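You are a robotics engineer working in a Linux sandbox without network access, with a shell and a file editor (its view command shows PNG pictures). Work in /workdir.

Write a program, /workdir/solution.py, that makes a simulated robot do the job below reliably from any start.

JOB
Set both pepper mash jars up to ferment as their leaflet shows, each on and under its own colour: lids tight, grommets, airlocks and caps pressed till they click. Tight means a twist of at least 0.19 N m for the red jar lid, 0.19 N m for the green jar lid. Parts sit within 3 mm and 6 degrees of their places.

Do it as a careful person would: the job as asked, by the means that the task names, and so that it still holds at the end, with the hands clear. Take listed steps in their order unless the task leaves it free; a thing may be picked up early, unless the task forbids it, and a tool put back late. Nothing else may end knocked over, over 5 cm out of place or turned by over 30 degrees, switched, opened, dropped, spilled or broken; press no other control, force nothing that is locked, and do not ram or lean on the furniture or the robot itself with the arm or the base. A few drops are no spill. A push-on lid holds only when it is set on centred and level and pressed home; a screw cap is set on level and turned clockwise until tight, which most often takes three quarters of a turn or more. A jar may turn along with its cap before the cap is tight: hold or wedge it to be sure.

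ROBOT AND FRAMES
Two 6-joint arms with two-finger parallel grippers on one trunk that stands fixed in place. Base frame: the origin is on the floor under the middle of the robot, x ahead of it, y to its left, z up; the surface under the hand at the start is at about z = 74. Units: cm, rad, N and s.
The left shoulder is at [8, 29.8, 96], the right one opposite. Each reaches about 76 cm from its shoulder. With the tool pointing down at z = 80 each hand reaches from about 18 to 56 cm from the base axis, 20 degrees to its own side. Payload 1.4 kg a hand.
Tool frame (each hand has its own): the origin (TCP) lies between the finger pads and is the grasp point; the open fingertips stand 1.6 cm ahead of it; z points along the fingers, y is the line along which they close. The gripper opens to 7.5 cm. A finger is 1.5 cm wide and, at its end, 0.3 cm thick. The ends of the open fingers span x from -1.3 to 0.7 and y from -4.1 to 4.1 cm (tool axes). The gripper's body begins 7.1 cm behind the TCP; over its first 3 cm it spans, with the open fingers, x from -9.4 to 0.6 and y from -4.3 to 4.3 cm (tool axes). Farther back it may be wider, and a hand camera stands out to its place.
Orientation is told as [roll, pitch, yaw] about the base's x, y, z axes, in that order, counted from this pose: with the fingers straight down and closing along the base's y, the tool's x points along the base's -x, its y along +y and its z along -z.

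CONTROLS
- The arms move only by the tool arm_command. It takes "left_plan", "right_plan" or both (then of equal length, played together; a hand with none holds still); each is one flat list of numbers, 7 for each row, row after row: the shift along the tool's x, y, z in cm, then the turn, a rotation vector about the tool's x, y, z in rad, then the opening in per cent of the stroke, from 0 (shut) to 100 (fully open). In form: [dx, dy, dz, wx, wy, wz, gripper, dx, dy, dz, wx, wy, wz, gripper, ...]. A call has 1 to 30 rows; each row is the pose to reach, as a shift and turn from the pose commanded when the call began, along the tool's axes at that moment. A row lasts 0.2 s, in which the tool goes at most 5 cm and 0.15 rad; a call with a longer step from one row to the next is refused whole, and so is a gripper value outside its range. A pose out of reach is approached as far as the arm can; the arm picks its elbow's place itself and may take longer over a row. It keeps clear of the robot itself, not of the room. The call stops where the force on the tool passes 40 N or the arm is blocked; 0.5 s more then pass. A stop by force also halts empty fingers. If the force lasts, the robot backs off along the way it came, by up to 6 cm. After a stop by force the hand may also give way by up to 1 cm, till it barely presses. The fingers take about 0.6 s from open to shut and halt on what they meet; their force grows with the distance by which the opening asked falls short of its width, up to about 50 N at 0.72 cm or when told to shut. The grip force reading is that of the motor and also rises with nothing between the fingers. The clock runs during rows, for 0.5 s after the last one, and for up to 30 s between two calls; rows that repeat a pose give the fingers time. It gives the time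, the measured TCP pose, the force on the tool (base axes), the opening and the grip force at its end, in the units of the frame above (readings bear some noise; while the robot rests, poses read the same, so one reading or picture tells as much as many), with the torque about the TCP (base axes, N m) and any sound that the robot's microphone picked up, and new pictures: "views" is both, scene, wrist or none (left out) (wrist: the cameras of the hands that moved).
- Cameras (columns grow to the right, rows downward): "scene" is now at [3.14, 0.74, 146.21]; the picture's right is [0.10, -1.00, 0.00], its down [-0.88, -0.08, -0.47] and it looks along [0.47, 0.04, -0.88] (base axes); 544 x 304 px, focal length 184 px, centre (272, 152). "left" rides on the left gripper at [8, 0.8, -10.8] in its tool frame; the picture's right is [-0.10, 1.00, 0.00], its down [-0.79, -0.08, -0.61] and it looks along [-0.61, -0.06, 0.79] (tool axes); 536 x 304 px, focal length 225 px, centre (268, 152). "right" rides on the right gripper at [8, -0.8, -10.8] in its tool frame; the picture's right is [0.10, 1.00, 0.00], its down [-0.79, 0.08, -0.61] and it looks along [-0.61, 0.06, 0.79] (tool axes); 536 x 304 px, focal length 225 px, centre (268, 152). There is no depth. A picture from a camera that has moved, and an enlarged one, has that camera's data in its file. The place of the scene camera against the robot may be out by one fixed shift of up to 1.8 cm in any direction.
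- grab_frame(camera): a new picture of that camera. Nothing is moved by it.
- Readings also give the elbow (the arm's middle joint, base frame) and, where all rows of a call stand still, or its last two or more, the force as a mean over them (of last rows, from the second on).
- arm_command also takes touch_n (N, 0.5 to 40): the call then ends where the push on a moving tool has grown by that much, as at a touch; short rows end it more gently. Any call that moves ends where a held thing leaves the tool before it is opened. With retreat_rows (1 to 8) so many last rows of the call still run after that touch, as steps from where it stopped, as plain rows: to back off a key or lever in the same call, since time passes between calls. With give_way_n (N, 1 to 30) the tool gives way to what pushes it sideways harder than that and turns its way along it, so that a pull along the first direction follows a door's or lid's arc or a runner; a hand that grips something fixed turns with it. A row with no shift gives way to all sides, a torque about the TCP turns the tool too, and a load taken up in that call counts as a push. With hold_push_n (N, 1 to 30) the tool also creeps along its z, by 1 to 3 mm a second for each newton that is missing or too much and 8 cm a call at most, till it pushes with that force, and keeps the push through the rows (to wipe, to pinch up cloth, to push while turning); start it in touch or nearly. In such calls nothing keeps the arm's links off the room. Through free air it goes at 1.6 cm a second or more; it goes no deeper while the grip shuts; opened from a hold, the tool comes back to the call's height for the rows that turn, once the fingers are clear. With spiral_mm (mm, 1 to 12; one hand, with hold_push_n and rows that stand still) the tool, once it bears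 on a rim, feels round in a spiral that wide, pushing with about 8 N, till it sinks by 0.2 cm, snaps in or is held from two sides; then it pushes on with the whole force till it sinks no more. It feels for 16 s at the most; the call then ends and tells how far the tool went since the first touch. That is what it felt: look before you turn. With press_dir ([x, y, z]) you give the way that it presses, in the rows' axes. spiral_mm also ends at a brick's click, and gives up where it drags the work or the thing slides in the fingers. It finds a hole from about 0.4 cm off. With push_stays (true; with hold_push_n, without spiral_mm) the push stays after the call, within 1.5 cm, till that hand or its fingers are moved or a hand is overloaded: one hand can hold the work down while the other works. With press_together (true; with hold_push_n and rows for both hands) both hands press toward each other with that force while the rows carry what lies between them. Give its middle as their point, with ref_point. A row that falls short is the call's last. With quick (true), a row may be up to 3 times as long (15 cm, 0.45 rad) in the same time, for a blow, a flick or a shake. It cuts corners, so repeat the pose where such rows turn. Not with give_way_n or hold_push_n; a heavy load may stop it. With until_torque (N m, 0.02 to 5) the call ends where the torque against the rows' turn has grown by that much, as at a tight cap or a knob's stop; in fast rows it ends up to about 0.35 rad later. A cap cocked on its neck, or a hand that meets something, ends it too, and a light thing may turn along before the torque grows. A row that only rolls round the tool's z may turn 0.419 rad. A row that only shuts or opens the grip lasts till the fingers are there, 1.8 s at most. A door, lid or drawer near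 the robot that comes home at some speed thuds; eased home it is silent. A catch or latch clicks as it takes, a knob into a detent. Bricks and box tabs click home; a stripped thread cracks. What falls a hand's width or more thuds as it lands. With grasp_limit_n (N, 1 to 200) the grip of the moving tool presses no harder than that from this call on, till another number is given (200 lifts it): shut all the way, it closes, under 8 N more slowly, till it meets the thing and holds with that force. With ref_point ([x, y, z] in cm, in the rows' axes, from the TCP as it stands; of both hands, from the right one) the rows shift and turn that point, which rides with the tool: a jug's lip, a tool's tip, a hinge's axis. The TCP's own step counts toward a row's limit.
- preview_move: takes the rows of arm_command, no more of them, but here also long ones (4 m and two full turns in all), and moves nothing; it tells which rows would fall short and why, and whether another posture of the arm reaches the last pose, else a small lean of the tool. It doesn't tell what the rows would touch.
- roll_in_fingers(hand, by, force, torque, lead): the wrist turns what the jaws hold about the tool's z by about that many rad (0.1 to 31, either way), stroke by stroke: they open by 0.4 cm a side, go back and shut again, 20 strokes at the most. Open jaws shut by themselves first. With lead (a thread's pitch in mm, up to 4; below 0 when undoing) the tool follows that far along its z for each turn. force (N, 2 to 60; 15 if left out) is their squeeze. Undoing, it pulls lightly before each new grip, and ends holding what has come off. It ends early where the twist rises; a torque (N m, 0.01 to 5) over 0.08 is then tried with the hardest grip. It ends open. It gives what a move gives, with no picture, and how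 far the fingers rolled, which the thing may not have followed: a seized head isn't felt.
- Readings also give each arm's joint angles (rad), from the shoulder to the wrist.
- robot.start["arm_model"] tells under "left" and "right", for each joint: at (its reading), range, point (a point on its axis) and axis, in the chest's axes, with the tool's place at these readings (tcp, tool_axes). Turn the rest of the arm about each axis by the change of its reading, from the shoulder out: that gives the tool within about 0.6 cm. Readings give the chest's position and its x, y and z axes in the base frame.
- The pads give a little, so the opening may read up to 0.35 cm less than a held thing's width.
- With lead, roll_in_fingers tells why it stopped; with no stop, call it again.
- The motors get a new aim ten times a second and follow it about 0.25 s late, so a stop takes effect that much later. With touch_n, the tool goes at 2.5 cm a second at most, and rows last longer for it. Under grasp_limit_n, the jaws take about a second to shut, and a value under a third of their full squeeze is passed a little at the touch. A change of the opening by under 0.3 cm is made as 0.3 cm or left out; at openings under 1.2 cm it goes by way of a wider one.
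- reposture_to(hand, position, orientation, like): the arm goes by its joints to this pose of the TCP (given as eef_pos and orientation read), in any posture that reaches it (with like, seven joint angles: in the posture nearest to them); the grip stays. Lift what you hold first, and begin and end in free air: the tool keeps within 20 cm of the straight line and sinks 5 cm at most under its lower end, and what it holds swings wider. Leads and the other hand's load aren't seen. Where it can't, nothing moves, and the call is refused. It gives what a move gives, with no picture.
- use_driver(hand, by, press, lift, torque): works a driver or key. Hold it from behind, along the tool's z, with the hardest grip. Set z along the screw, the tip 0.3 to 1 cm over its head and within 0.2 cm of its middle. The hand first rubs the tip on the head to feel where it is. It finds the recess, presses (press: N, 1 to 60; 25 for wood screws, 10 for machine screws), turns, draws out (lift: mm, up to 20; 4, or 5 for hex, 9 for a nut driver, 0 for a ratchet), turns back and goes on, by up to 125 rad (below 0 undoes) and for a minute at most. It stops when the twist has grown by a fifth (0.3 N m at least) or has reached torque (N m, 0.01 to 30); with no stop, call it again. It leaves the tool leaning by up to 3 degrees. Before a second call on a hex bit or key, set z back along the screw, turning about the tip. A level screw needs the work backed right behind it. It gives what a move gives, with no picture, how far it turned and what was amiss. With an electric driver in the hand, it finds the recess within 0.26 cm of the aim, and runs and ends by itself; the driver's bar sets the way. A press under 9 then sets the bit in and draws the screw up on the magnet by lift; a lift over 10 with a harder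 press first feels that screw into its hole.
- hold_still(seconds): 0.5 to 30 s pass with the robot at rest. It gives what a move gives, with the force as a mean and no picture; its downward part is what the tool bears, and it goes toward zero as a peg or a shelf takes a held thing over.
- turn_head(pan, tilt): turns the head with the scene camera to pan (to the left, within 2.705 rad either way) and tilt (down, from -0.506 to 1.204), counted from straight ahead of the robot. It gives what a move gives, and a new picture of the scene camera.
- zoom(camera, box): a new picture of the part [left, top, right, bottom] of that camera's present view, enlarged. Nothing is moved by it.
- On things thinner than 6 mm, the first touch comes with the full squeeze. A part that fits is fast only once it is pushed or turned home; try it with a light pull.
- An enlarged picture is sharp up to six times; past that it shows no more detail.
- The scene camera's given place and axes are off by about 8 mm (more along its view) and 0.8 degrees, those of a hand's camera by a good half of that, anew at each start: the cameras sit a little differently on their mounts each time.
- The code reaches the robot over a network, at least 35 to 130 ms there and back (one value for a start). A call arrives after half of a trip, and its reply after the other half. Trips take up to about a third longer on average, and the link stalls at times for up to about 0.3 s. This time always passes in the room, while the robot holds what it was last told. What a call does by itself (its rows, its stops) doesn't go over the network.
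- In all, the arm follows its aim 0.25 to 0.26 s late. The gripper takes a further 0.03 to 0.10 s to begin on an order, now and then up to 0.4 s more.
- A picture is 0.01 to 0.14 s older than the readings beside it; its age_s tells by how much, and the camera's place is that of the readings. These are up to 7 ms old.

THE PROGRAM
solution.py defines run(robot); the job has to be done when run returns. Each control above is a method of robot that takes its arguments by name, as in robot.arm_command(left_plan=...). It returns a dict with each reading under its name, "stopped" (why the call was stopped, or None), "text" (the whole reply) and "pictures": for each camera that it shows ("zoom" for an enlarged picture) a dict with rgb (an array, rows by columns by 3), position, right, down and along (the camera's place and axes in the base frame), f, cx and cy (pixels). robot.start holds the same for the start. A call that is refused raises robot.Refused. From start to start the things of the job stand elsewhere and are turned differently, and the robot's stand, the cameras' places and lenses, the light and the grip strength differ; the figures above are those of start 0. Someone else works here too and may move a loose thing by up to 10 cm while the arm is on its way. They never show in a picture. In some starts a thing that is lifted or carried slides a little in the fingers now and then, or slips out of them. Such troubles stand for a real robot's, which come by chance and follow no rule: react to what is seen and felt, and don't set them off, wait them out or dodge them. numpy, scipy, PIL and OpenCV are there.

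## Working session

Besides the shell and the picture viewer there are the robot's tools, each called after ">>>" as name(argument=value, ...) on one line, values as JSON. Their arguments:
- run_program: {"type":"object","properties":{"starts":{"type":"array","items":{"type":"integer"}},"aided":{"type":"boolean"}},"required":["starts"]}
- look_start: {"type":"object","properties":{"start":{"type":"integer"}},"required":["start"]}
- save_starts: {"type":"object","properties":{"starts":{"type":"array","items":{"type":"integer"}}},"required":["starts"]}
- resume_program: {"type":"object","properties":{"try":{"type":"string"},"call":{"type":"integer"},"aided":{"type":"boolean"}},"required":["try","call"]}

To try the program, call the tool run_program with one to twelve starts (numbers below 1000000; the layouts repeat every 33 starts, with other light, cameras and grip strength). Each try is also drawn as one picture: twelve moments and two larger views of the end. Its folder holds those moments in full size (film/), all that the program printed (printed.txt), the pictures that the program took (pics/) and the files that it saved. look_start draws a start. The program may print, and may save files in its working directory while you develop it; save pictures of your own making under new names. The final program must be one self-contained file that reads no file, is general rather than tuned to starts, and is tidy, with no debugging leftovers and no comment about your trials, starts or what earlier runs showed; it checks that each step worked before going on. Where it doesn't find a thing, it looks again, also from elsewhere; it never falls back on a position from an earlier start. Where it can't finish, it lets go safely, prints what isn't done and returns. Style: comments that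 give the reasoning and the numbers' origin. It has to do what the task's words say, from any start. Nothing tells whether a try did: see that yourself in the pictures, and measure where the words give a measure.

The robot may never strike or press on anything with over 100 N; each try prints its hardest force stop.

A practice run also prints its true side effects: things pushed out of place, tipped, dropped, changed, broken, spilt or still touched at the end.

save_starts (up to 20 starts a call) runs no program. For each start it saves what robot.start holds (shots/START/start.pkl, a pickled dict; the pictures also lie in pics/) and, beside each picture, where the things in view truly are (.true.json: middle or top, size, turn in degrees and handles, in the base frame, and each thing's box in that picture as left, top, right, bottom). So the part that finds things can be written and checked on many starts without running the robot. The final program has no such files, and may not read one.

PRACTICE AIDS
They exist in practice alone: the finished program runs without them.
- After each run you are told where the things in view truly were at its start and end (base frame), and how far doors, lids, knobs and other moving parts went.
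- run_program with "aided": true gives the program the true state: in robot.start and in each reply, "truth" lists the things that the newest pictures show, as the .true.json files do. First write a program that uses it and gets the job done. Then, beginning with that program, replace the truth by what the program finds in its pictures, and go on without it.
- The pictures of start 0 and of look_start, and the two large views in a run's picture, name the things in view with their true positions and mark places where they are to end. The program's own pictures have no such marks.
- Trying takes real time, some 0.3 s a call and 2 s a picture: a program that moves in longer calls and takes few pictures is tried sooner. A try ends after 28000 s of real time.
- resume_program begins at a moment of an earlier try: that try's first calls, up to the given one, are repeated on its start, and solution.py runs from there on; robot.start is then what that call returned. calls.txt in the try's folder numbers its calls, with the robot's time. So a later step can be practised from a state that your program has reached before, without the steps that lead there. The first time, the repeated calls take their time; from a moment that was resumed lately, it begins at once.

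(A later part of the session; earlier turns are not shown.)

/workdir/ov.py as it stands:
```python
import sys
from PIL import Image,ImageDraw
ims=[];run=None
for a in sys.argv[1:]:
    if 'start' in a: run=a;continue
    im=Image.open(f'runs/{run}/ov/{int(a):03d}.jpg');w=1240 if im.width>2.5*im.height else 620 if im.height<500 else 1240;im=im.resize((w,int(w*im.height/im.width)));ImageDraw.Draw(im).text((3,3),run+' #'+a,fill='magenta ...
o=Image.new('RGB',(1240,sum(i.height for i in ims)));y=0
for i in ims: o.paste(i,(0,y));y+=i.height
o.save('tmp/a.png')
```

```bash
cd /workdir && cat src/i_grips.py src/j_job.py
```

```text
# ---------------------------------------------------------------------------
# Choosing a hand and a grip that suit both the part's place and its goal
# ---------------------------------------------------------------------------

SPINS = np.radians(np.arange(0, 360, 6))
LEANS = np.arange(0, 81, 5)


class Grip:
    """A way to hold a part across its axis, at several leans of the fingers against that axis.

    Where the part stands, the fingertips are at the given height over its bottom. Where it
    lies, they pinch that height of its axis and reach past it by depth; they close level but
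    for one of the rolls, and square to the axis but for one of the skews.
    A grip may stop short of the axis, and a fussy one is loath to lean far.
    """

    def __init__(self, width, squeeze, height, leans=LEANS, depth=None, rolls=(), skews=(0,), room=1.7, short=0.0, fussy=0.4):
        self.width, self.squeeze, self.height, self.opening = width, squeeze, height, min(width + room, FULL_GAP)
        self.leans, self.lying, self.fussy = np.radians(leans), depth is not None, fussy
        self.rolls, self.skews = np.radians(np.r_[0, rolls, np.negative(rolls)]), np.radians(skews)
        self.holds = tool_pose(np.zeros(3), 0.0, self.leans)  # the tool's poses in the part's frame
        self.holds[:, :3, 3] = (-short, 0, height) - self.holds[:, :3, :3] @ PINCH
        tips = carry(self.holds, finger_points(0).reshape(-1, 3))
        if self.lying:
            side = np.sign(self.leans)
            self.holds[:, 0, 3] += side * (depth - (side[:, None] * tips[..., 0]).max(1))
        else:
            self.holds[:, 2, 3] += height - tips[..., 2].min(1)

    def tools(self, pose, any_turn=False):
        """The tool's poses on a part at that pose, by lean and by turn about the part's axis.

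        A part that is yet to be put there can have any turn, so fewer poses stand for all.
        """
        if abs(pose[2, 2]) > 0.7:
            return spun(pose, SPINS[::3] if any_turn else SPINS) @ self.holds[:, None]
        level = np.arctan2(-pose[2, 1], -pose[2, 0])  # its x then points down, and the fingers close level
        tools = spun(pose, level + np.pi * (self.leans < 0)[:, None] + self.rolls) @ self.holds[:, None]
        if any_turn:
            return tools[:, :1]
        return np.concatenate([nudged(tools, np.r_[np.zeros(5), skew], carry(pose, self.height * UP)) for skew in self.skews], 1)


# The first grip of each list also serves to fit the part; the others only draw it nearer.
# The fingertips stay clear of the table, of the lid under a grommet and of the shoulders of a
# jar. Rubber and thin parts get a light squeeze; the full one flattens a grommet to half its width.
STANDING = {"jar": [Grip(4.84, 50, 7.65)] + [Grip(4.84, 50, 8.2, np.arange(58, 81, 2), short=short) for short in (0.2, 1.0)],
            "weight": [Grip(1.44, 30, 1.45, fussy=4)], "lid": [Grip(5.56, 50, 0.5)], "grommet": [Grip(2.38, 3, 0.72)],
            "airlock": [Grip(3.38, 45, 4.7)], "bell": [Grip(2.22, 15, 2.05)], "cap": [Grip(3.94, 20, 0.5)]}
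# An airlock that lies across the arm's reach or by a wall needs fingers that close aslant. The
# table leaves room for that if they go less deep, and most at the stem.
ACROSS = np.r_[np.arange(45, 156, 5), -np.arange(45, 156, 5)]
LYING = {"airlock": [Grip(3.38, 45, 4.6, ACROSS, depth=1.25, rolls=[10]),
                     Grip(3.38, 45, 4.45, ACROSS, depth=0.55, rolls=[8, 16, 23], room=1.2),
                     Grip(0.94, 30, 0.7, np.r_[-155:-59:5, 120:156:5], depth=0.55, rolls=[12, 24, 34, 42, 50]),
                     Grip(3.38, 45, 4.45, ACROSS, depth=0.55, rolls=[8, 14], skews=[-30, -20, 20, 30], room=2.6)]}


def grips_for(part):
    return (STANDING if part.pose[2, 2] > 0.7 else LYING)[part.kind]


def spun(pose, spins):
    return pose @ frame(turn(2, spins))


def ease(bench, hand, tools, opening, spare, limit=600):
    """How well the arm takes each of the tool poses: 1 is with ease, under 0 not at all."""
    flat = tools.reshape(-1, 4, 4)
    q, margin = hand.reach(flat)
    # Past the limits, the wrist should not be bent far aside and the fingers should close level.
    score = np.minimum((margin - 0.04) / 0.25, 1) * (1 - 0.15 * (q[:, 4] - np.pi / 2) ** 2 - 0.02 * q[:, 5] ** 2)
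    score *= 1 - 0.8 * np.abs(flat[:, 2, 1])
    score[(flat[:, 2] @ np.c_[finger_points(opening).reshape(-1, 3), np.ones(96)].T).min(1) < TABLE_Z + 0.1] = -1
    chosen = np.flatnonzero(score > 0)
    for some in np.array_split(chosen, len(chosen) // limit + 1) if len(chosen) else ():
        room = bench.clearance(hand, q[some], opening, spare)
        score[some] = np.where(room > 0.15, score[some] * (np.minimum(room / 1.5, 1) * 0.9 + 0.1 * room / FAR), room - 0.15)
    return score.reshape(tools.shape[:-2])


def seat_ease(bench, hand, grip, seat):
    """The ease of each lean and spin at the seat and just above it."""
    spare = bench.stack(seat.host)
    score = np.minimum(*(ease(bench, hand, grip.tools(seat.at(height)), grip.opening, spare)
                         for height in (seat.release, seat.mouth + 1.5)))
    if seat.kind == "lid":  # it is turned on at once, clockwise
        score = np.min([np.roll(score, steps, 1) for steps in range(7)], 0)
    return np.where(score > 0, score * lean_ease(grip), score)


def lean_ease(grip):
    """A moderate lean shows the camera most and loads the wrist least. From 77 degrees on, the lid hides the grommet."""
    best = np.radians(50 if grip.lying else 22)
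    return np.where((grip.leans < 0) | (grip.leans > np.radians(76)), -1, np.exp(-grip.fussy * (grip.leans - best) ** 2))[:, None]


def pick_ease(bench, part):
    spare = [bench.top] + bench.stack(part)
    return max(ease(bench, hand, grip.tools(part.pose), grip.opening, spare).max()
               for grip in grips_for(part) for hand in bench.hands)


def free_spots(bench, part):
    """Poses in which the part could be put down on the table."""
    low, high = bench.extent
    poses = resting_poses(part.kind)[::3 if part.kind == "airlock" else 99]
    radius = np.linalg.norm(carry(poses[0], part.shape.skin())[:, :2], axis=1).max()
    points = level_grid(low + 6, np.minimum(high - 5, (72, 99)), 4.0).reshape(-1, 3) + UP
    for other in bench.known:
        if other is not part:
            points = points[other.shape.distance(carry(inverse(other.pose), points)) > radius + 1.2]
    return (frame(p=points * [1, 1, 0])[:, None] @ poses).reshape(-1, 4, 4)


def both(a, b):
    """The ease of two poses that are both needed."""
    return np.where(np.minimum(a, b) > 0, 0.8 * np.minimum(a, b) + 0.2 * np.maximum(a, b), 0)


def plan_move(bench, part, seat, shun=0.0):
    """Gives a hand, a grip, the tool's pose in the part's frame, and where to put the part down
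    first, if at all. Without a seat, the part is only to be set aside.
    With shun, chance has that much of a say, so that a new try differs."""
    def for_hands(tools, grip):
        return np.array([ease(bench, hand, tools, grip.opening, spare) for hand in bench.hands])

    def at_spots(grip):
        with bench.imagine(more=[] if seat else bench.to_come):
            return np.moveaxis(for_hands(np.array([grip.tools(pose, True) for pose in spots]), grip).max(3), 1, 0)

    spare, grips = [bench.top] + bench.stack(part), grips_for(part)
    seats = np.array([seat_ease(bench, hand, grips[0], seat) if seat else lean_ease(grips[0]) for hand in bench.hands])
    if not seat:
        onward = 0.0
    elif part.kind == "jar":  # square, so it fits its pocket in four ways only
        onward = np.max([np.roll(seats, quarter * len(SPINS) // 4, 2) for quarter in range(4)], 0)
    else:
        onward = seats.max(2, keepdims=True)
    score = both(for_hands(grips[0].tools(part.pose), grips[0]), onward)
    best, grip, spot = score.max(), grips[0], None
    if best < 0.4:
        spots = free_spots(bench, part)
        spots = spots[np.linalg.norm(carry(spots, [part.pivot])[:, 0] - part.middle, axis=1) > (0 if seat else 10)]
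        again = at_spots(grips[0])
        then = both(again, seats.max(2)).max((1, 2))
        # Where no one stop will do, any stop that gives the next plan much choice is a gain.
        gain = then + 0.02 * (again > 0.3).mean((1, 2))
        for rank, way in enumerate(grips):
            pick = for_hands(way.tools(part.pose), way)
            if pick.max() > 0 and best < 0.6 * 0.7 ** rank:
                stop = at_spots(way) if rank else again
                worth = both(both(pick.max(2), stop).max((1, 2)), gain) * np.where(then > 0, 0.6, 0.01) * 0.7 ** rank
                if worth.max() > best:
                    best, at = worth.max(), np.argmax(worth)
                    score, grip, spot = both(pick, stop[at][..., None]), way, spots[at]
    if score.max() <= 0:
        raise Trouble(f"the {part.name} is out of reach")
    score = score * (1 + shun * bench.random.random(score.shape))
    side, lean, spin = np.unravel_index(np.argmax(score), score.shape)
    plan_move.last = (score.max(), np.degrees(grip.leans[lean]), grips.index(grip), seats.max())
    return bench.hands[side], grip, inverse(part.pose) @ grip.tools(part.pose)[lean, spin], spot


# ---------------------------------------------------------------------------
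# Picking a part up and putting it down
# ---------------------------------------------------------------------------

JAR_WEIGHT = 2.9  # N, from how far the joints give under it; the other parts are too light to tell


def has_slid(hand):
    """Less than this is made up for by the aim; more calls for a new grip."""
    slide = offset_from(hand.held.local, inverse(hand.taken), carry(hand.taken, PINCH))
    return np.linalg.norm(slide[:3]) > 0.8 or abs(slide[4]) > np.radians(12)


def least_share(bench, thing):
    """The share of met edges under which a thing isn't where it is thought to be.

    Glass meets fewer of them, and so does what the fingers or other parts cover.
    """
    return 0.42 if bench.loose(thing) and thing.kind not in ("jar", "weight", "stand") else 0.25


def see(bench, hand, part, *host, wide=False):
    """Looks at the part and its host, and once more with a wider search if one doesn't show.

    The glass of a jar may hardly show, so the stand bears witness for a jar that is in it.
    """
    witnesses = [thing.parent if thing.kind == "jar" else thing for thing in host]
    for attempt in range(2):
        met = bench.look(hand, part, *host, wide=wide or attempt > 0)
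        missing = [thing for thing in [part] + witnesses if met.get(thing, 1.0) < least_share(bench, thing)]
        if part.kind == "jar" and bench.loose(part) and not bench.shows_mash(hand, part):
            missing = [part]
        if not missing:
            if hand.held and has_slid(hand):
                raise Trouble(f"the {part.name} has slid in the fingers")
            return met
        for thing in missing:
            if thing is part and not bench.loose(part):
                bench.belief.loosen(part, spread(0.4, 0.3, 4, 6))
            else:
                bench.belief.loosen(bench.stack(thing)[0], spread(0.8, 0, 0, 5))
    if bench.loose(missing[0]):
        bench.known.remove(missing[0])
    raise Trouble(f"the {missing[0].name} is not where it should be")


def lookout(bench, hand, part, tool):
    """A pose back from the grip that shows the whole part, with the fingers higher than any loose jar.

    It is as like the grip as may be, since the errors of the joints change with the posture.
    """
    outward = (part.middle - YAW_AXIS * [1, hand.side, 1])[:2]
    plain = tool_pose(tool[:3, 3], np.arctan2(*outward[::-1]), np.radians([20, 50]))
    turned = np.concatenate([[tool]] + [between(tool, pose, [0.3, 0.6, 1.0]) for pose in plain])
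    poses = np.concatenate([shift(z=up) @ turned @ shift(z=-back) for back in (7, 10, 13, 16) for up in (0, 2, 4, 6)])
    q, margin = hand.reach(poses)
    room = bench.clearance(hand, q, hand.opening)
    view = View(hand.picture, hand.camera)
    skin = carry(hand.pose @ inverse(poses) @ part.pose, part.shape.skin())  # as it would stand before the camera
    score = np.minimum(margin / 0.15, 1) + np.minimum(room / 2.5, 1) + np.minimum(poses[:, 2, 3] - 86, 0) / 6
    score += 3 * view.inside(view.project(skin), 15).mean(1) - 9 * ((margin < 0.03) | (room < 0.3))
    score -= np.linalg.norm(poses[:, :3, 3] - tool[:3, 3], axis=1) / 50 + np.linalg.norm(poses[:, :3, :3] - tool[:3, :3], axis=(1, 2))
    return poses[np.argmax(score)]


def close_on(hand, part, grip):
    hand.grip(0, min(grip.squeeze, 6))  # under 8 N the fingers close slowly and jolt nothing
    if grip.squeeze > 6:
        hand.grip(0, grip.squeeze)
    pinched, closing = carry(part.pose, grip.height * UP), hand.pose[:3, 1]
    pose, skew, extra = part.pose, 0.0, 0.15 * grip.width
    if grip.skews.any():
        # A barrel that is taken askew turns square to the pads as far as the gap tells; they are 2 cm wide.
        skew = wrap(np.arctan2(pose[1, 2], pose[0, 2]) - np.arctan2(closing[1], closing[0]) - np.pi / 2, np.pi)
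        widest = grip.width * (1 / np.cos(skew) - 1) + 2.0 * abs(np.tan(skew))
        pose = nudged(pose, np.r_[np.zeros(5), -skew * np.clip(1 - (hand.gap - grip.width) / widest, 0, 1)], pinched)
        extra += widest
    if not 0.6 * grip.width < hand.gap < grip.width + extra:
        hand.grip(grip.opening)
        raise Trouble(f"the fingers missed the {part.name}")
    centred = frame(p=closing * (closing @ (hand.pose[:3, 3] - pinched))) @ pose
    part.put(hand, centred, np.r_[0.15, 0.05, 0.15, np.radians([1.5, 2.5, 1.5]) + 0.2 * abs(skew)])
    hand.held, hand.grasp, hand.taken, hand.dropped = part, grip, inverse(part.local), False


def pick_up(bench, hand, part, grip, hold):
    bench.make_way(hand)
    hand.opening = grip.opening
    bench.travel(hand, lookout(bench, hand, part, part.pose @ hold))
    bench.belief.loosen(part, spread(0.15, 0, 0, 2))
    see(bench, hand, part, wide=True)
    # Someone may have moved it meanwhile, so it is looked at before the fingers come down beside it.
    tips = carry(part.pose @ hold, finger_points(grip.opening))[..., 2].min()
    for over in (carry(part.pose, part.shape.skin())[:, 2].max() + 0.7 - tips, 0.7):
        tool, spare = shift(z=over) @ part.pose @ hold, [bench.top] + bench.stack(part)
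        if over == 0.7 or ease(bench, hand, tool, grip.opening, spare) > 0:
            bench.travel(hand, tool, spare)
            see(bench, hand, part)
    hand.take_aim(part.pose @ hold, PINCH, 0.7, within=0.08)
    hand.sink(PINCH, carry(part.pose @ hold, PINCH)[2], within=0.12, stride=0.45)
    close_on(hand, part, grip)
    hand.load = JAR_WEIGHT * (part.kind == "jar")
    hand.glide(shift(z=2.5) @ hand.pose, speed=5)
    see(bench, hand, part)


def let_go(hand, parent, sigma, by=1.3):
    part = hand.held
    pose = part.pose
    hand.held, hand.load = None, 0.0
    hand.grip(hand.grasp.width + by)
    part.put(parent, pose, sigma)


def withdraw(hand):
    hand.glide(shift(z=2.0) @ hand.pose @ shift(z=-1.5), speed=6)


def put_down(bench, hand, spots):
    """Puts the held part down at the one of the spots that suits the hand best.

    One that has swung far in the fingers may have to be set on its edge and tip the last bit.
    """
    part, opening = hand.held, hand.grasp.width + 1.3
    poses = spun(spots[:, None], SPINS).reshape(-1, 4, 4)
    skin, fingers = carry(part.local, part.shape.skin()), finger_points(opening).reshape(-1, 3)
    for hold in between(inverse(part.local), hand.taken, [0, 0.4, 0.7, 1]):
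        tools = poses @ hold
        bottom, tips = ((tools[:, 2, :3] @ points.T).min(1) for points in (skin, fingers))
        tools[:, 2, 3] = TABLE_Z - np.minimum(bottom, tips - 0.15)
        fall = np.maximum(bottom - tips + 0.15, 0)
        score = ease(bench, hand, tools, opening, [bench.top]) * np.exp(-fall / 0.3) * (fall < 2.5)
        if score.max() > 0:
            break
    else:
        raise Trouble(f"there is no place to put the {part.name} down")
    tool, pose = tools[np.argmax(score)], poses[np.argmax(score)]
    bench.travel(hand, shift(z=2.0) @ tool)
    bench.look(hand, part, wide=True)
    points = np.r_[carry(part.local, part.shape.skin()), fingers]
    lowest = points[np.argmin(points @ hand.pose[2, :3])]
    hand.glide(shift(z=TABLE_Z + 0.5 - carry(tool, lowest)[2]) @ tool, speed=4)
    hand.load = 0.0
    hand.sink(lowest, TABLE_Z - 0.25, within=0.15, stride=0.4)
    pose[:2, 3] = part.pose[:2, 3]
    let_go(hand, bench.table, np.zeros(6))
    part.put(bench.table, pose, spread(0.3, 0.02, 0.2, 6))
    withdraw(hand)


def movable(bench):
    return [part for part in bench.known if part.kind in STANDING and bench.loose(part)]


def set_aside(bench, part):
    hand, grip, hold, spot = plan_move(bench, part, None)
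    pick_up(bench, hand, part, grip, hold)
    put_down(bench, hand, spot[None])


def clear_the_way(bench):
    """Parts that the finished jars would cut off are fetched out while that can still be done."""
    for part in movable(bench):
        with bench.imagine(more=bench.to_come):
            later = pick_ease(bench, part)
        if part.kind != "jar" and later < 0.2 and pick_ease(bench, part) > max(1.5 * later, 0):
            set_aside(bench, part)


def inspect(bench, part):
    """Looks at the part from near by."""
    hand = min(bench.hands, key=lambda hand: np.linalg.norm(part.middle - YAW_AXIS * [1, hand.side, 1]))
    outward = (part.middle - YAW_AXIS * [1, hand.side, 1])[:2]
    bench.make_way(hand)
    hand.opening = FULL_GAP
    bench.travel(hand, lookout(bench, hand, part, tool_pose(part.middle, np.arctan2(*outward[::-1]), np.radians(55))))
    bench.belief.loosen(part, spread(0.5, 0, 0, 3))
    see(bench, hand, part, wide=True)


def make_room(bench, part):
    """Sets aside a neighbour that keeps the fingers from the part."""
    for other in sorted(movable(bench), key=lambda other: np.linalg.norm(other.middle - part.middle))[:5]:
        with bench.imagine(less=[other]):
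            helps = other is not part and pick_ease(bench, part) > 0
        if helps and pick_ease(bench, other) > 0:
            return set_aside(bench, other)


def fetch(bench, seat):
    """Gives a hand that holds the part for the seat in such a way that it reaches the seat."""
    for _ in range(4):
        parts = [part for part in bench.known if part.kind == seat.kind and part.colour in (seat.colour, None)
                 and (bench.loose(part) or part is seat.part)]
        if not parts:
            raise Trouble(f"no {seat.kind} is to be seen")
        part = min(parts, key=lambda part: np.linalg.norm(part.middle - seat.at(0)[:3, 3]) + 99 * (pick_ease(bench, part) <= 0))
        for remedy in (inspect, make_room):  # from afar, its place is known to a centimetre only
            if pick_ease(bench, part) <= 0:
                remedy(bench, part)
        hand, grip, hold, spot = plan_move(bench, part, seat, shun=0.4 * seat.failures)
        pick_up(bench, hand, part, grip, hold)
        if spot is None:
            return hand
        put_down(bench, hand, spot[None])
    raise Trouble(f"no grip on the {part.name} reaches its place")
```

```bash
cd /workdir && cat src/k_fit.py src/l_run.py
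```

```text
# ---------------------------------------------------------------------------
# Fitting a part
# ---------------------------------------------------------------------------

# The leaflet's steps: the part, what it goes on, and heights of its bottom over that thing's
# bottom, measured in pictures: where it first can touch, under which it surely has gone in,
# to which it is lowered, and where it is home.
STEPS = [("jar", "stand", 3.15, 2.65, 1.1, 1.2), ("weight", "jar", 9.15, 8.65, 6.1, 5.9),
         ("lid", "jar", 9.15, 8.8, 8.6, 7.8), ("grommet", "lid", 1.73, 1.55, 1.25, 1.31),
         ("airlock", "grommet", 1.5, 0.9, -0.2, -0.15), ("bell", "airlock", 6.7, 6.2, 5.2, 3.1),
         ("cap", "airlock", 6.7, 6.35, 5.9, 5.85)]
# For parts that are sunk into a mouth: how far from its axis the outline of the opened fingers
# may be, and how far over its rim the rest of them is to stay.
BORE = {"weight": (2.2, 0.0), "bell": (1.3, 0.7)}
PLAY = {"jar": 0.1, "weight": 0.5, "bell": 0.15}  # how far a part that is home can be off its seat's axis
# Where a part is tried in turn, in cm from where the pictures put its seat. A jar is also turned,
# since pictures tell its turn to 2 degrees or so and its pocket allows no more.
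PECKS = [(0, 0)] * 2 + [(r * np.cos(2.4 * i), r * np.sin(2.4 * i)) for i, r in enumerate(np.linspace(0.1, 0.3, 11))]
JAR_PECKS = [(0, 0)] * 4 + PECKS[:-4]
JAR_TURNS = np.radians([0, 3.5, -3.5, 0, 7, -7, 0, 2.5, -2.5, 0, 2.5, -2.5, 0])
LET_SINK = 0.45  # how far the fingers open in a mouth
FINGERTIPS = Grip(1.3, 0, 1.52)  # on a grommet or a cap; this far apart they stand beside the grommet's hole
PUSHES = (8, 17, 22, 27, 32)  # N; the fits click at 20 N at the most
# The twist is read from the motors. A lid that runs free reads 0.08 to 0.2 N m, mostly friction
# of the joints, so a reading that has grown by 0.3 N m is well over the 0.19 N m that are asked for.
FREE_TWIST, RISE, TIGHT = 0.14, 0.11, 0.3


class Seat:
    """The place of one part."""

    def __init__(self, colour, under, kind, mouth, inside, release, home):
        self.colour, self.under, self.kind = colour, under, kind
        self.mouth, self.inside, self.release, self.home = mouth, inside, release, home
        self.centre = shift(POCKET_X * (1 if colour == "green" else -1), POCKET_Y) if kind == "jar" else np.eye(4)
        self.part, self.failures = None, 0
        self.fast = self.done = False  # fast: the part has clicked in or is on its thread

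    @property
    def host(self):
        return self.under.part if isinstance(self.under, Seat) else self.under

    def at(self, height):
        return self.host.pose @ self.centre @ frame(p=np.multiply.outer(height, UP))

    def miss(self):
        """The part's distance from the seat's axis, its height in the host, and its tilt in degrees."""
        pose = inverse(self.at(0)) @ self.part.pose
        return np.hypot(*pose[:2, 3]), pose[2, 3], np.degrees(np.arccos(min(pose[2, 2], 1.0)))

    def has_taken(self):
        """Whether the part is far enough in to be left there."""
        off, height, tilt = self.miss()
        return self.fast or (off < 0.35 + PLAY.get(self.kind, 0) and height < self.inside + 0.15 and tilt < 12)

    def is_home(self):
        """A part that is down in its seat is upright and centred by it, so its height tells most."""
        off, height, tilt = self.miss()
        return abs(height - self.home) < (0.4 if self.kind == "lid" else 0.6) and off < 0.7 and tilt < 10

    def settle(self, height, doubt=0.02):
        """A part that is in stands upright on the seat's axis, more exactly than a picture can tell."""
        own, play = inverse(self.at(0)) @ self.part.pose, PLAY.get(self.kind, 0.01)
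        yaw = np.arctan2(own[1, 0], own[0, 0])
        if self.kind == "jar":  # square to its pocket
            yaw, own[:2, 3] = yaw - wrap(yaw, np.pi / 2), 0.6 * own[:2, 3]
        own = frame(turn(2, yaw), np.r_[np.clip(own[:2, 3], -play, play), height])
        self.part.put(self.host, self.at(0) @ own, spread(0.6 * min(play, 0.15), doubt, 0.05, 1.0))


class Fitting:
    """One hand at work at a seat."""

    def __init__(self, bench, seat):
        self.bench, self.seat, self.stack = bench, seat, bench.stack(seat.host)
        self.hand = self.hold = None  # the tool's pose in the part's frame
        self.spin = self.stroke = 0.0
        self.jar = seat
        while self.jar.kind != "jar":
            self.jar = self.jar.under

    def tool(self, height, turned=0.0):
        """The tool's pose with the part at that height, and turned clockwise by so much."""
        return spun(self.seat.at(height), self.spin - turned) @ self.hold

    @property
    def bottom(self):
        return inverse(self.hold)[:3, 3]

    @property
    def height(self):
        return carry(inverse(self.seat.at(0)) @ self.hand.pose, self.bottom)[2]

    def look(self, wide=False):
        part = self.seat.part
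        met = see(self.bench, self.hand, part, self.seat.host, wide=wide)
        if self.hand.held:
            self.hold = inverse(part.local)
        return met

    def shaken(self):
        """After a touch, the part may have slid in the fingers, the jar in its pocket and the stand on the table."""
        self.bench.belief.loosen(self.stack[0], spread(0.04, 0, 0, 0.3))
        if self.hand.held:
            self.bench.belief.loosen(self.seat.part, SLIDE / 2)
        if self.jar.done:
            self.jar.settle(self.jar.home)

    def choose_spin(self, opening):
        seat = self.seat
        spins = np.arange(4) * np.pi / 2 if seat.kind == "jar" else SPINS
        score = np.minimum(*[ease(self.bench, self.hand, spun(seat.at(height), spins) @ self.hold, opening, self.stack + [seat.part])
                             for height in (seat.release, seat.mouth + 1.5)])
        if seat.kind == "lid":  # as long a stroke as the arm makes with ease
            strokes = np.minimum.accumulate([np.roll(score, steps) for steps in range(19)])
            steps = max(np.count_nonzero(strokes.max(1) > 0.45) - 1, 4)
            score, self.stroke = strokes[steps], steps * SPINS[1]
        if score.max() <= 0:
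            raise Trouble(f"the hand can't get at the place of the {seat.part.name}")
        self.spin = spins[np.argmax(score)]

    def lowest(self):
        """How low the part can be taken. The fingers must keep off the rim of a mouth, also as they open."""
        seat = self.seat
        if seat.kind not in BORE:
            return seat.release
        slices = finger_points(self.hand.grasp.width + LET_SINK)
        fingers = carry(self.hold, np.linspace(slices[:, :-1], slices[:, 1:], 8).reshape(-1, 3))
        radius, over = BORE[seat.kind]
        return max(seat.release, seat.mouth + over - fingers[np.hypot(*fingers[:, :2].T) > radius, 2].min())

    def take_aim(self, height, over, aside=(0, 0), within=0.05):
        """Hovers over the height till a picture shows that nothing is left to correct."""
        for _ in range(3):
            self.look()
            if not self.hand.take_aim(shift(*aside) @ self.tool(height), self.bottom, over, within):
                break

    def bring(self):
        """Fetches the part and lowers it into the mouth. If it stays on the rim, it is lifted and aimed anew."""
        bench, seat = self.bench, self.seat
        hand = self.hand = fetch(bench, seat)
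        for either in bench.hands:
            either.sounds = ""
        seat.part, self.hold = hand.held, inverse(hand.held.local)
        self.choose_spin(hand.grasp.opening)
        bench.travel(hand, self.tool(seat.mouth + 1.6))
        self.shaken()
        bench.belief.loosen(seat.part, SLIDE)
        self.look(wide=True)
        # The shoulder lowers it on an arc. A lid has play, but jolts the jar if it meets the thread off centre.
        narrowest = seat.inside if seat.kind == "lid" else seat.mouth
        for aside, self.spin in zip(JAR_PECKS if seat.kind == "jar" else PECKS, self.spin + JAR_TURNS * (seat.kind == "jar")):
            hand.glide(self.tool(seat.mouth + 0.6), speed=3)
            self.take_aim(narrowest, seat.mouth + 0.6 - narrowest, aside, 0.05 if seat.kind in ("grommet", "jar") else 0.07)
            hand.sink(self.bottom, seat.at(max(seat.inside - 0.4, seat.release))[2, 3], within=0.12)
            if seat.kind == "airlock":  # its stem is a tight fit all the way
                self.push(PUSHES[0])
            if self.height < seat.inside:
                break
            self.shaken()
        else:
            if seat.kind != "grommet":  # which finds its hole from this near once it is free
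                raise Trouble(f"the {seat.part.name} doesn't go in")
        hand.load = 0.0
        if seat.kind == "weight":
            self.centre()
        elif self.height > self.lowest() + 0.2 and seat.kind != "airlock":
            hand.glide(self.tool(self.lowest()), speed=1.5)

    def centre(self):
        """Holds the weight low in the jar and on its axis. It has 6 mm of play there, so only the aim
        centres it, and a fall of more than 5 mm bounces it aside by up to 3 mm."""
        hand, seat = self.hand, self.seat
        for attempt in range(12):
            if attempt % 4:
                hand.trim(self.bottom, seat.at(self.lowest())[:3, 3])
            else:
                hand.glide(self.tool(self.lowest() + 0.15), speed=1.5)
            self.look()
            off, height, _ = seat.miss()
            if off < 0.06 + 0.01 * attempt and height < self.lowest() + 0.12 + 0.02 * attempt:
                return
            if attempt % 4 == 3:  # it may be rubbing on the glass, so it comes down anew
                hand.glide(self.tool(height + 0.7), speed=1.5)
        hand.glide(self.tool(seat.mouth + 0.6), speed=1.5)
        raise Trouble(f"the {seat.part.name} doesn't come to the middle")

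    def return_to(self, grip, opening):
        """Brings empty fingers to where they hold or press the part in the seat."""
        bench, seat = self.bench, self.seat
        score = np.array([seat_ease(bench, hand, grip, seat) * (1 + 0.5 * (hand is self.hand)) for hand in bench.hands])
        side, lean, _ = np.unravel_index(np.argmax(score), score.shape)
        hand = self.hand = bench.hands[side]
        self.hold, hand.opening = grip.holds[lean], opening
        self.choose_spin(opening)
        bench.make_way(hand)
        bench.travel(hand, self.tool(seat.miss()[1] + 1.1))
        self.look(wide=True)
        height = seat.miss()[1]
        hand.take_aim(self.tool(height), self.bottom, 0.8, within=0.08)
        hand.sink(self.bottom, seat.at(height)[2, 3], within=0.15)

    def take_hold(self):
        """Shuts the fingers on the part in the seat, which is round, so its turn can be set at will."""
        part = self.seat.part
        part.pose = spun(frame(self.seat.at(0)[:3, :3], part.pose[:3, 3]), self.spin)
        close_on(self.hand, part, STANDING[part.kind][0])
        self.hold = inverse(part.local)

    def push(self, force):
        """Presses down and lets up in one call, since a call that ends pressed counts as blocked."""
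        share = np.array([0.2, 0.4, 0.6, 0.8, 1, 1, 1, 1, 0.75, 0.5, 0.25, 0])
        start = self.height
        heights = start + (min(start, self.seat.home) - 0.15 - start) * np.maximum.accumulate(share)
        try:
            self.hand.follow(self.hand.reach(self.tool(heights))[0], push=force * share, at=self.bottom)
        except Overload:
            pass  # the arm has given all that it can in this posture
        self.shaken()

    def press_home(self):
        for force in PUSHES:
            self.push(force)
            self.seat.fast |= any("snap" in hand.sounds for hand in self.bench.hands)
            if self.seat.fast:
                return
        raise Trouble(f"the {self.seat.part.name} hasn't clicked")

    def twist(self):
        hand = self.hand
        return (hand.moment + np.cross(hand.pose[:3, 3] - self.seat.part.middle, hand.force) / 100)[2]

    def screw(self):
        """Turns the lid in small steps till it is tight. The pocket holds the square jar,
        and a push of 8 N keeps the lid on its thread and the stand on the table."""
        hand, hold = self.hand, self.hold
        turned, strained, free = 0.0, 0.0, [FREE_TWIST] * 3
        self.seat.fast = True
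        hand.follow(np.tile(hand.angles, (4, 1)), push=np.array([1.5, 3, 4.5, 6]), at=self.bottom)  # a jolt would shift the weight
        while len(free) < 130:  # three turns
            if turned > self.stroke - 0.03:
                self.release()
                self.look()
                self.hold, back = hold, np.linspace(turned, 0, int(turned / 0.13) + 2)
                hand.follow(hand.reach(self.tool(self.seat.miss()[1], back))[0])
                self.take_hold()
                turned = 0.0
            step = min(0.05 if strained else 0.14, self.stroke - turned)
            hand.follow(hand.reach(self.tool(self.height, turned + step * np.array([0.5, 1.0])))[0], push=8, at=self.bottom)
            turned += step
            rise = self.twist() - np.median(free)
            if rise < RISE:
                free.append(self.twist())
            strained = strained + step if rise > RISE or (strained and turned < 0.2) else 0.0
            # If the twist stays up without growing, the stand has begun to slide round.
            if rise > TIGHT or (strained > 0.5 and rise > 0.2):
                return
            if strained > 0.8:
                break
        raise Trouble(f"the {self.seat.part.name} doesn't get tight")

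    def release(self):
        hand, seat = self.hand, self.seat
        if seat.kind == "lid":
            hand.follow(np.tile(hand.angles, (2, 1)), push=np.array([4, 0]), at=self.bottom)
            let_go(hand, seat.host, np.zeros(6), by=2)
            seat.settle(seat.miss()[1], doubt=0.15)
            self.bench.belief.loosen(self.stack[0], spread(0.1, 0, 0, 1))
        elif seat.kind in BORE:  # the part sinks home by itself
            let_go(hand, seat.host, np.zeros(6), by=LET_SINK)
            seat.settle(seat.home, doubt=0.2)
            hand.glide(shift(z=2.5) @ hand.pose, speed=2.5)
        else:
            let_go(hand, seat.host, spread(0.08, 0.15, 2, 1))
        self.shaken()

    def check(self):
        seat = self.seat
        if self.hand:
            withdraw(self.hand)
            self.look()
        else:
            inspect(self.bench, seat.part)
        if not seat.is_home():
            raise Trouble(f"the {seat.part.name} doesn't sit right")
        seat.settle(seat.miss()[1] if seat.kind in ("lid", "cap") else seat.home, doubt=0.04)
        seat.done = True


def fit_part(bench, seat):
    """Does one step of the leaflet for one jar, or finishes it after a try that broke off."""
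    work, kind = Fitting(bench, seat), seat.kind
    if not (seat.part in bench.known and seat.has_taken()) or (kind in PLAY and not seat.is_home()):
        work.bring()
    elif kind in ("lid", "airlock"):
        work.return_to(STANDING[kind][0], STANDING[kind][0].opening)
        work.take_hold()
    if kind == "lid":
        work.screw()
    elif kind == "airlock":
        work.press_home()
    if work.hand:
        work.release()
    if kind in ("grommet", "cap"):
        if work.hand:
            withdraw(work.hand)
        work.return_to(FINGERTIPS, FINGERTIPS.width)
        work.press_home()
    work.check()


# ---------------------------------------------------------------------------
# The job
# ---------------------------------------------------------------------------

TRIES = 6  # for each step


def free_hands(bench, seat):
    """After a step has broken off: leaves a held part in its seat or on the table, and backs away."""
    for hand in bench.hands:
        part = hand.held
        if part:
            hand.grip(0, hand.grasp.squeeze)
            if hand.dropped or hand.gap < 0.4 * hand.grasp.width:
                let_go(hand, bench.table, np.zeros(6), by=2.5)
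                bench.known.remove(part)
            elif part is seat.part and seat.has_taken():
                let_go(hand, seat.host, spread(0.1, 0.2, 2, 1))
            else:
                withdraw(hand)
                put_down(bench, hand, free_spots(bench, part))
        if bench.clearance(hand, hand.angles[None], hand.gap)[0] < 1.0:
            withdraw(hand)


def start_afresh(bench, seat):
    """Gets the hands empty and clear and checks the table. Tells whether that has worked."""
    for _ in range(3):
        try:
            free_hands(bench, seat)
            bench.survey()
            return True
        except (Trouble, bench.robot.Refused) as trouble:
            print(f"While backing off: {trouble}")
    return False


def work_through(bench, seats):
    """Does the steps in their order. Where one fails for good, the other jar is still finished."""
    going = {"red", "green"}
    for seat in seats:
        while not seat.done and seat.colour in going:
            try:
                if bench.stand not in bench.known:
                    raise Trouble("the stand is not to be seen")
                if seat.failures < 2:
                    clear_the_way(bench)
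                fit_part(bench, seat)
            except (Trouble, bench.robot.Refused) as trouble:
                print(f"{seat.colour} {seat.kind}: {trouble}")
                seat.failures += 1
                if not start_afresh(bench, seat):
                    going.clear()
                if seat.failures == TRIES:
                    going.discard(seat.colour)
    start_afresh(bench, seats[-1])


def run(robot):
    try:
        bench = Bench(robot)
    except (Trouble, robot.Refused) as trouble:
        print(f"Nothing is done, since the first look at the table failed: {trouble}")
        return
    seats = {}
    for kind, host, *heights in STEPS:
        for colour in ("red", "green"):
            seats[kind, colour] = Seat(colour, seats.get((host, colour), bench.stand), kind, *heights)
    work_through(bench, list(seats.values()))
    for seat in seats.values():
        if not seat.done:
            print(f"Not done: the {seat.kind} of the {seat.colour} jar")
```

```bash
cd /workdir && grep -n "green airlock t805" -A 40 runs/032_start68/log.txt | cut -c1-330 | head -70; ls runs/032_start68 | head; cat tmp/e9.py | head -80
```

```text
150:== green airlock t805 call 734
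151-  pick green airlock [ 60.9  -18.86  75.68] right [  0.35 120.     3.     1.  ] #129
152-    picked gap 3.24 hold err [ -0.    -0.    -0.11 -28.26   0.58  -0.19] t834
153-  pick green airlock [35.61 -2.46 75.69] right [ 0.47 75.    0.    1.  ] #134
154-   [859] STOP stopped in row 2 (right hand): the force on the tool passed its limit at 40 N (the readings are from after the stop); the commanded pose is now the measured one
155-TROUBLE stopped in row 2 (right hand): the force on the tool passed its limit at 40 N (the readings are from after the stop); the commanded pose is now the measured one #136 call 776 ['bring', 'fetch', 'pick_up', 'pick_up', 'sink', 'jog', 'move', 'send', 'send']
156-survey #140 t867 missing []
157-== green airlock t867 call 785
158-  pick green airlock [36.19 -2.52 75.69] left [ 1.13 70.    0.    1.  ] #140
159-    picked gap 3.3 hold err [-0.22  0.05  0.57  0.25  0.07  0.23] t886
160-  at seat left lean 70 gap 3.3 stroke 0 r 54
161-  look t893 est [ 0.07 -0.14] z 2.56 tilt 1.3 | true [ 0.1 -0.2] z 2.60 tilt 1/0 #145 met 0.86 0.92
162-  look t895 est [0.13 0.04] z 1.62 tilt 0.6 | true [0.1 0. ] z 1.70 tilt 1/0 #146 met 0.84 0.88
163-  look t897 est [0.11 0.04] z 1.65 tilt 0.2 | true [0.1 0. ] z 1.70 tilt 0/0 #147 met 0.85 0.89
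164-  look t899 est [0.04 0.07] z 1.55 tilt 0.5 | true [0. 0.] z 1.60 tilt 1/0 #148 met 0.84 0.91
165-  sunk(aim 3, 3) False t906 est [ 0.16 -0.04] z 0.11 tilt 1.9  
166-    push 8 z -0.10
167-    push 8 z -0.08
168-    push 17 z -0.09
169-   [920] heard snap
170-    push 22 z -0.17
171-  look t922 est [0.13 0.05] z -0.21 tilt 0.5 | true [0. 0.] z -0.10 tilt 0/0 #149 met 0.84 0.90
172-== red bell t922 call 830
173-  pick bell [52.83 34.08 75.45] left [ 1. 25.  0.  1.] #149
174-    picked gap 2.13 hold err [-0.1  -0.02 -0.09  0.18  0.54  0.87] t943
175-  at seat left lean 24 gap 2.13 stroke 0 r 51
176-  look t948 est [ 0.27 -0.09] z 7.90 tilt 1.0 | true [ 0.3 -0.1] z 7.90 tilt 0/0 #154 met 0.92 0.83
177-  look t950 est [ 0.14 -0.09] z 6.79 tilt 0.9 | true [ 0.1 -0.1] z 6.80 tilt 0/0 #155 met 0.92 0.84
178-  look t953 est [ 0.13 -0.07] z 7.06 tilt 0.5 | true [0.1 0. ] z 7.10 tilt 1/0 #156 met 0.93 0.85
179-  look t957 est [0.02 0.04] z 7.34 tilt 0.5 | true [0.  0.1] z 7.40 tilt 1/0 #157 met 0.92 0.84
180-  sunk(aim 6, 3) True t967 est [0.3  0.06] z 5.80 tilt 1.8  
181-  look t973 est [ 0.15 -0.02] z 3.10 tilt 0.0 | true [0.1 0. ] z 3.10 tilt 0/0 #158 met -1.00 0.88
182-== green bell t973 call 881
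183-  pick bell [ 39.41 -10.06  75.47] left [ 0.98 35.    0.    0.98] #158
184-    picked gap 2.09 hold err [ 0.03  0.   -0.17  0.17  1.05  0.35] t995
185-  at seat left lean 34 gap 2.09 stroke 0 r 54
186-  look t1000 est [ 0.3  -0.04] z 8.25 tilt 0.4 | true [0.3 0. ] z 8.30 tilt 0/0 #163 met 0.97 0.84
187-  look t1002 est [0.19 0.02] z 7.14 tilt 0.5 | true [0.2 0.1] z 7.20 tilt 0/0 #164 met 0.98 0.87
188-  look t1013 est [0.2  0.01] z 7.24 tilt 0.3 | true [0.2 0.1] z 7.20 tilt 1/0 #165 met 0.98 0.87
189-  look t1016 est [ 0.12 -0.  ] z 7.17 tilt 0.2 | true [0.1 0.1] z 7.20 tilt 1/0 #166 met 0.96 0.88
190-  sunk(aim 0, 1) True t1018 est [ 0.36 -0.06] z 5.81 tilt 1.1  
calls.txt
film
film.png
log.txt
moves.pkl
ov
pics
printed.txt
solution.py
import traceback
def wrapm(cls,name,after):
    f=getattr(cls,name)
    def g(s,*a,**k):
        c=SPY[0].calls;r=f(s,*a,**k);after(s,r,SPY[0].calls-c,*a);return r
    setattr(cls,name,g)
def rep(tag,w,m=None):
    seat,hand=w.seat,w.hand;part=seat.part
    d=(inverse(seat.at(0))@part.pose);e=part.middle-seat.at(0)[:3,3];tp,th=truth_of(part),truth_of(seat.host);s=''
    if tp and th and m is not None:
        o=carry(frame(turn(2,np.radians(th['yaw']))),seat.centre[:3,3]);s='| true %s z %.2f tilt %s/%s'%((np.array(tp['centre'])-th['centre']-o)[:2],tp['foot_top_z'][0]-th['foot_top_z'][0],tp['tilt'],th['tilt'])
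        if part.kind=='lid': s+=' yaw %d %d'%(tp['yaw'],th['yaw'])
    log('  %s t%.0f est %s z %.2f tilt %.1f %s'%(tag,SPY[0].clock,e[:2],d[2,3] if not hand.held and m is not None else w.height,seat.miss()[2],s),'' if m is None else '#%d met %.2f %.2f'%(NV[0],m.get(part,-1),m.get(seat.host,-1)))
W=[None];TWIST=[0]
def lean_of(h): return np.degrees(np.arccos(-h[2,2]))
wrapm(Fitting,'__init__',lambda s,r,c,*a:(W.__setitem__(0,s),log('==',s.seat.colour,s.seat.kind,'t%.0f'%SPY[0].clock,'call',SPY[0].calls)))
wrapm(Fitting,'choose_spin',lambda s,r,c,*a:log('  at seat',s.hand.name,'lean %.0f'%lean_of(s.hold),'gap',s.hand.gap,'stroke %.0f'%np.degrees(s.stroke),'r %.0f'%np.linalg.norm(s.seat.at(0)[:2,3]-YAW_AXIS[:2]*[1,s.hand.side])))
wrapm(Fitting,'look',lambda s,r,c,*a:rep('look',s,r))
wrapm(Hand,'sink',lambda s,r,c,*a:W[0] and W[0].hand is s and W[0].seat.part and rep('sunk(aim %d, %d) %s'%(AIM[0],c,r),W[0]))
AIM=[0];wrapm(Hand,'take_aim',lambda s,r,c,*a:AIM.__setitem__(0,c))
wrapm(Fitting,'push',lambda s,r,c,*a:log('    push',a[0],'z %.2f'%s.height))
TW=[];wrapm(Fitting,'twist',lambda s,r,c,*a:TW.append(r) if not TW or TW[-1]!=r else 0)
_rel=Fitting.release
def rel(s):
    if TW: log('    twist',' '.join('%d'%(100*x) for x in TW),'z %.2f'%s.height);TW.clear()
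    if s.seat.kind=='weight':
        s.bench.robot.grab_frame(camera=s.hand.name);rep('before release',s,{})
    _rel(s)
Fitting.release=rel
_pick=pick_up
def pick_up(bench,hand,part,grip,hold):
    log('  pick',part.name,part.middle,hand.name,np.array(plan_move.last),'#%d'%NV[0])
    if part.kind=='jar' and TWIST[0]: hold=spun(np.eye(4),np.radians(TWIST[0]))@hold;TWIST[0]*=-1
    _pick(bench,hand,part,grip,hold)
    t=truth_of(part)
    if part.kind=='jar' and t: log('    jar yaw-hand lifted: est %.1f true %.1f'%(wrap(yaw_of(part.pose[:,0])-yaw_of(hand.pose[:,1]),90),wrap(t['yaw']-yaw_of(hand.pose[:,1]),90)))
    log('    picked gap',hand.gap,'hold err',offset_from(inverse(part.local),hold,PINCH)*[1,1,1,57,57,57],'t%.0f'%SPY[0].clock)
_co=close_on
def yaw_of(R): return np.degrees(np.arctan2(R[1],R[0]))
def close_on(hand,part,grip):
    t=truth_of(part)
    if part.kind=='jar' and t: log('    jar yaw-hand: est %.1f true %.1f'%(wrap(yaw_of(part.pose[:,0])-yaw_of(hand.pose[:,1]),90),wrap(t['yaw']-yaw_of(hand.pose[:,1]),90)))
    _co(hand,part,grip)
_fs=follow_slide
def follow_slide(views,part):
    a=part.local;r=_fs(views,part)
    if r: log('    SLID #%d'%(NV[0]+1),offset_from(part.local,a,PINCH)*[1,1,1,57,57,57])
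    return r
_see=see;LOOKS=[0];_look=Bench.look
def look_(s,*a,**k):
    LOOKS[0]+=1;ONCE[0]=1
    try: return _look(s,*a,**k)
    finally: ONCE[0]=0
Bench.look=look_
def see(bench,hand,*things,**k):
    n=LOOKS[0];m=_see(bench,hand,*things,**k)
    if LOOKS[0]>n+1: log('    second look #%d'%NV[0],[round(float(m.get(t,-1)),2) for t in things])
    return m
_fp=fit_part
def fit_part(b,seat):
    try: _fp(b,seat)
    except (Trouble,Overload) as e:
        log('TROUBLE',e,'#%d'%NV[0],'call',SPY[0].calls,[f.name for f in traceback.extract_tb(e.__traceback__) if f.name!='g'][2:]);raise
wrapm(Bench,'survey',lambda s,r,c,*a:log('survey #%d t%.0f missing'%(NV[0],SPY[0].clock),[p.name for p in s.parts if p not in s.known]))
def tb(s,r,c,*a): log('bearings #%d'%NV[0],'table',s.table.pose[:2,3],'stand err',[(p.middle-truth_of(p)['centre'])[:2] for p in s.known if p.kind=='stand' and truth_of(p)],[np.degrees(h.error[:6]).round(1) for h in s.hands])
wrapm(Bench,'look_round',tb)
_run=run
def run(robot):
    try: _run(Spy(robot));log('END t%.0f'%SPY[0].clock)
    except Exception: log('CRASH',traceback.format_exc())
_sa=set_aside
def set_aside(bench,part):
    log('== aside',part.name,'t%.0f'%SPY[0].clock,'call',SPY[0].calls)
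    try: _sa(bench,part)
    except (Trouble,Overload) as e: log('TROUBLE',e,'#%d'%NV[0]);raise
def shows(s,hand,jar):
    r=_sm(s,hand,jar)
    if not r: log('    NO MASH #%d'%NV[0],jar.middle,truth_of(jar) and truth_of(jar)['centre'])
    return r
_sm=Bench.shows_mash;Bench.shows_mash=shows
```

```bash
cd /workdir && sed -n '768,780p' runs/032_start68/calls.txt | cut -c1-400; ./py ov.py 032_start68 134 135 136 2>&1 | tail -3
```

```text
768 851.8 s grab_frame
769 854.0 s arm_command
770 854.0 s zoom
771 854.1 s zoom
772 855.5 s arm_command
773 856.6 s arm_command
774 857.5 s arm_command
775 858.6 s arm_command
776 859.4 s reposture_to
777 860.9 s arm_command
778 865.4 s arm_command
779 866.9 s arm_command
780 867.0 s zoom
```

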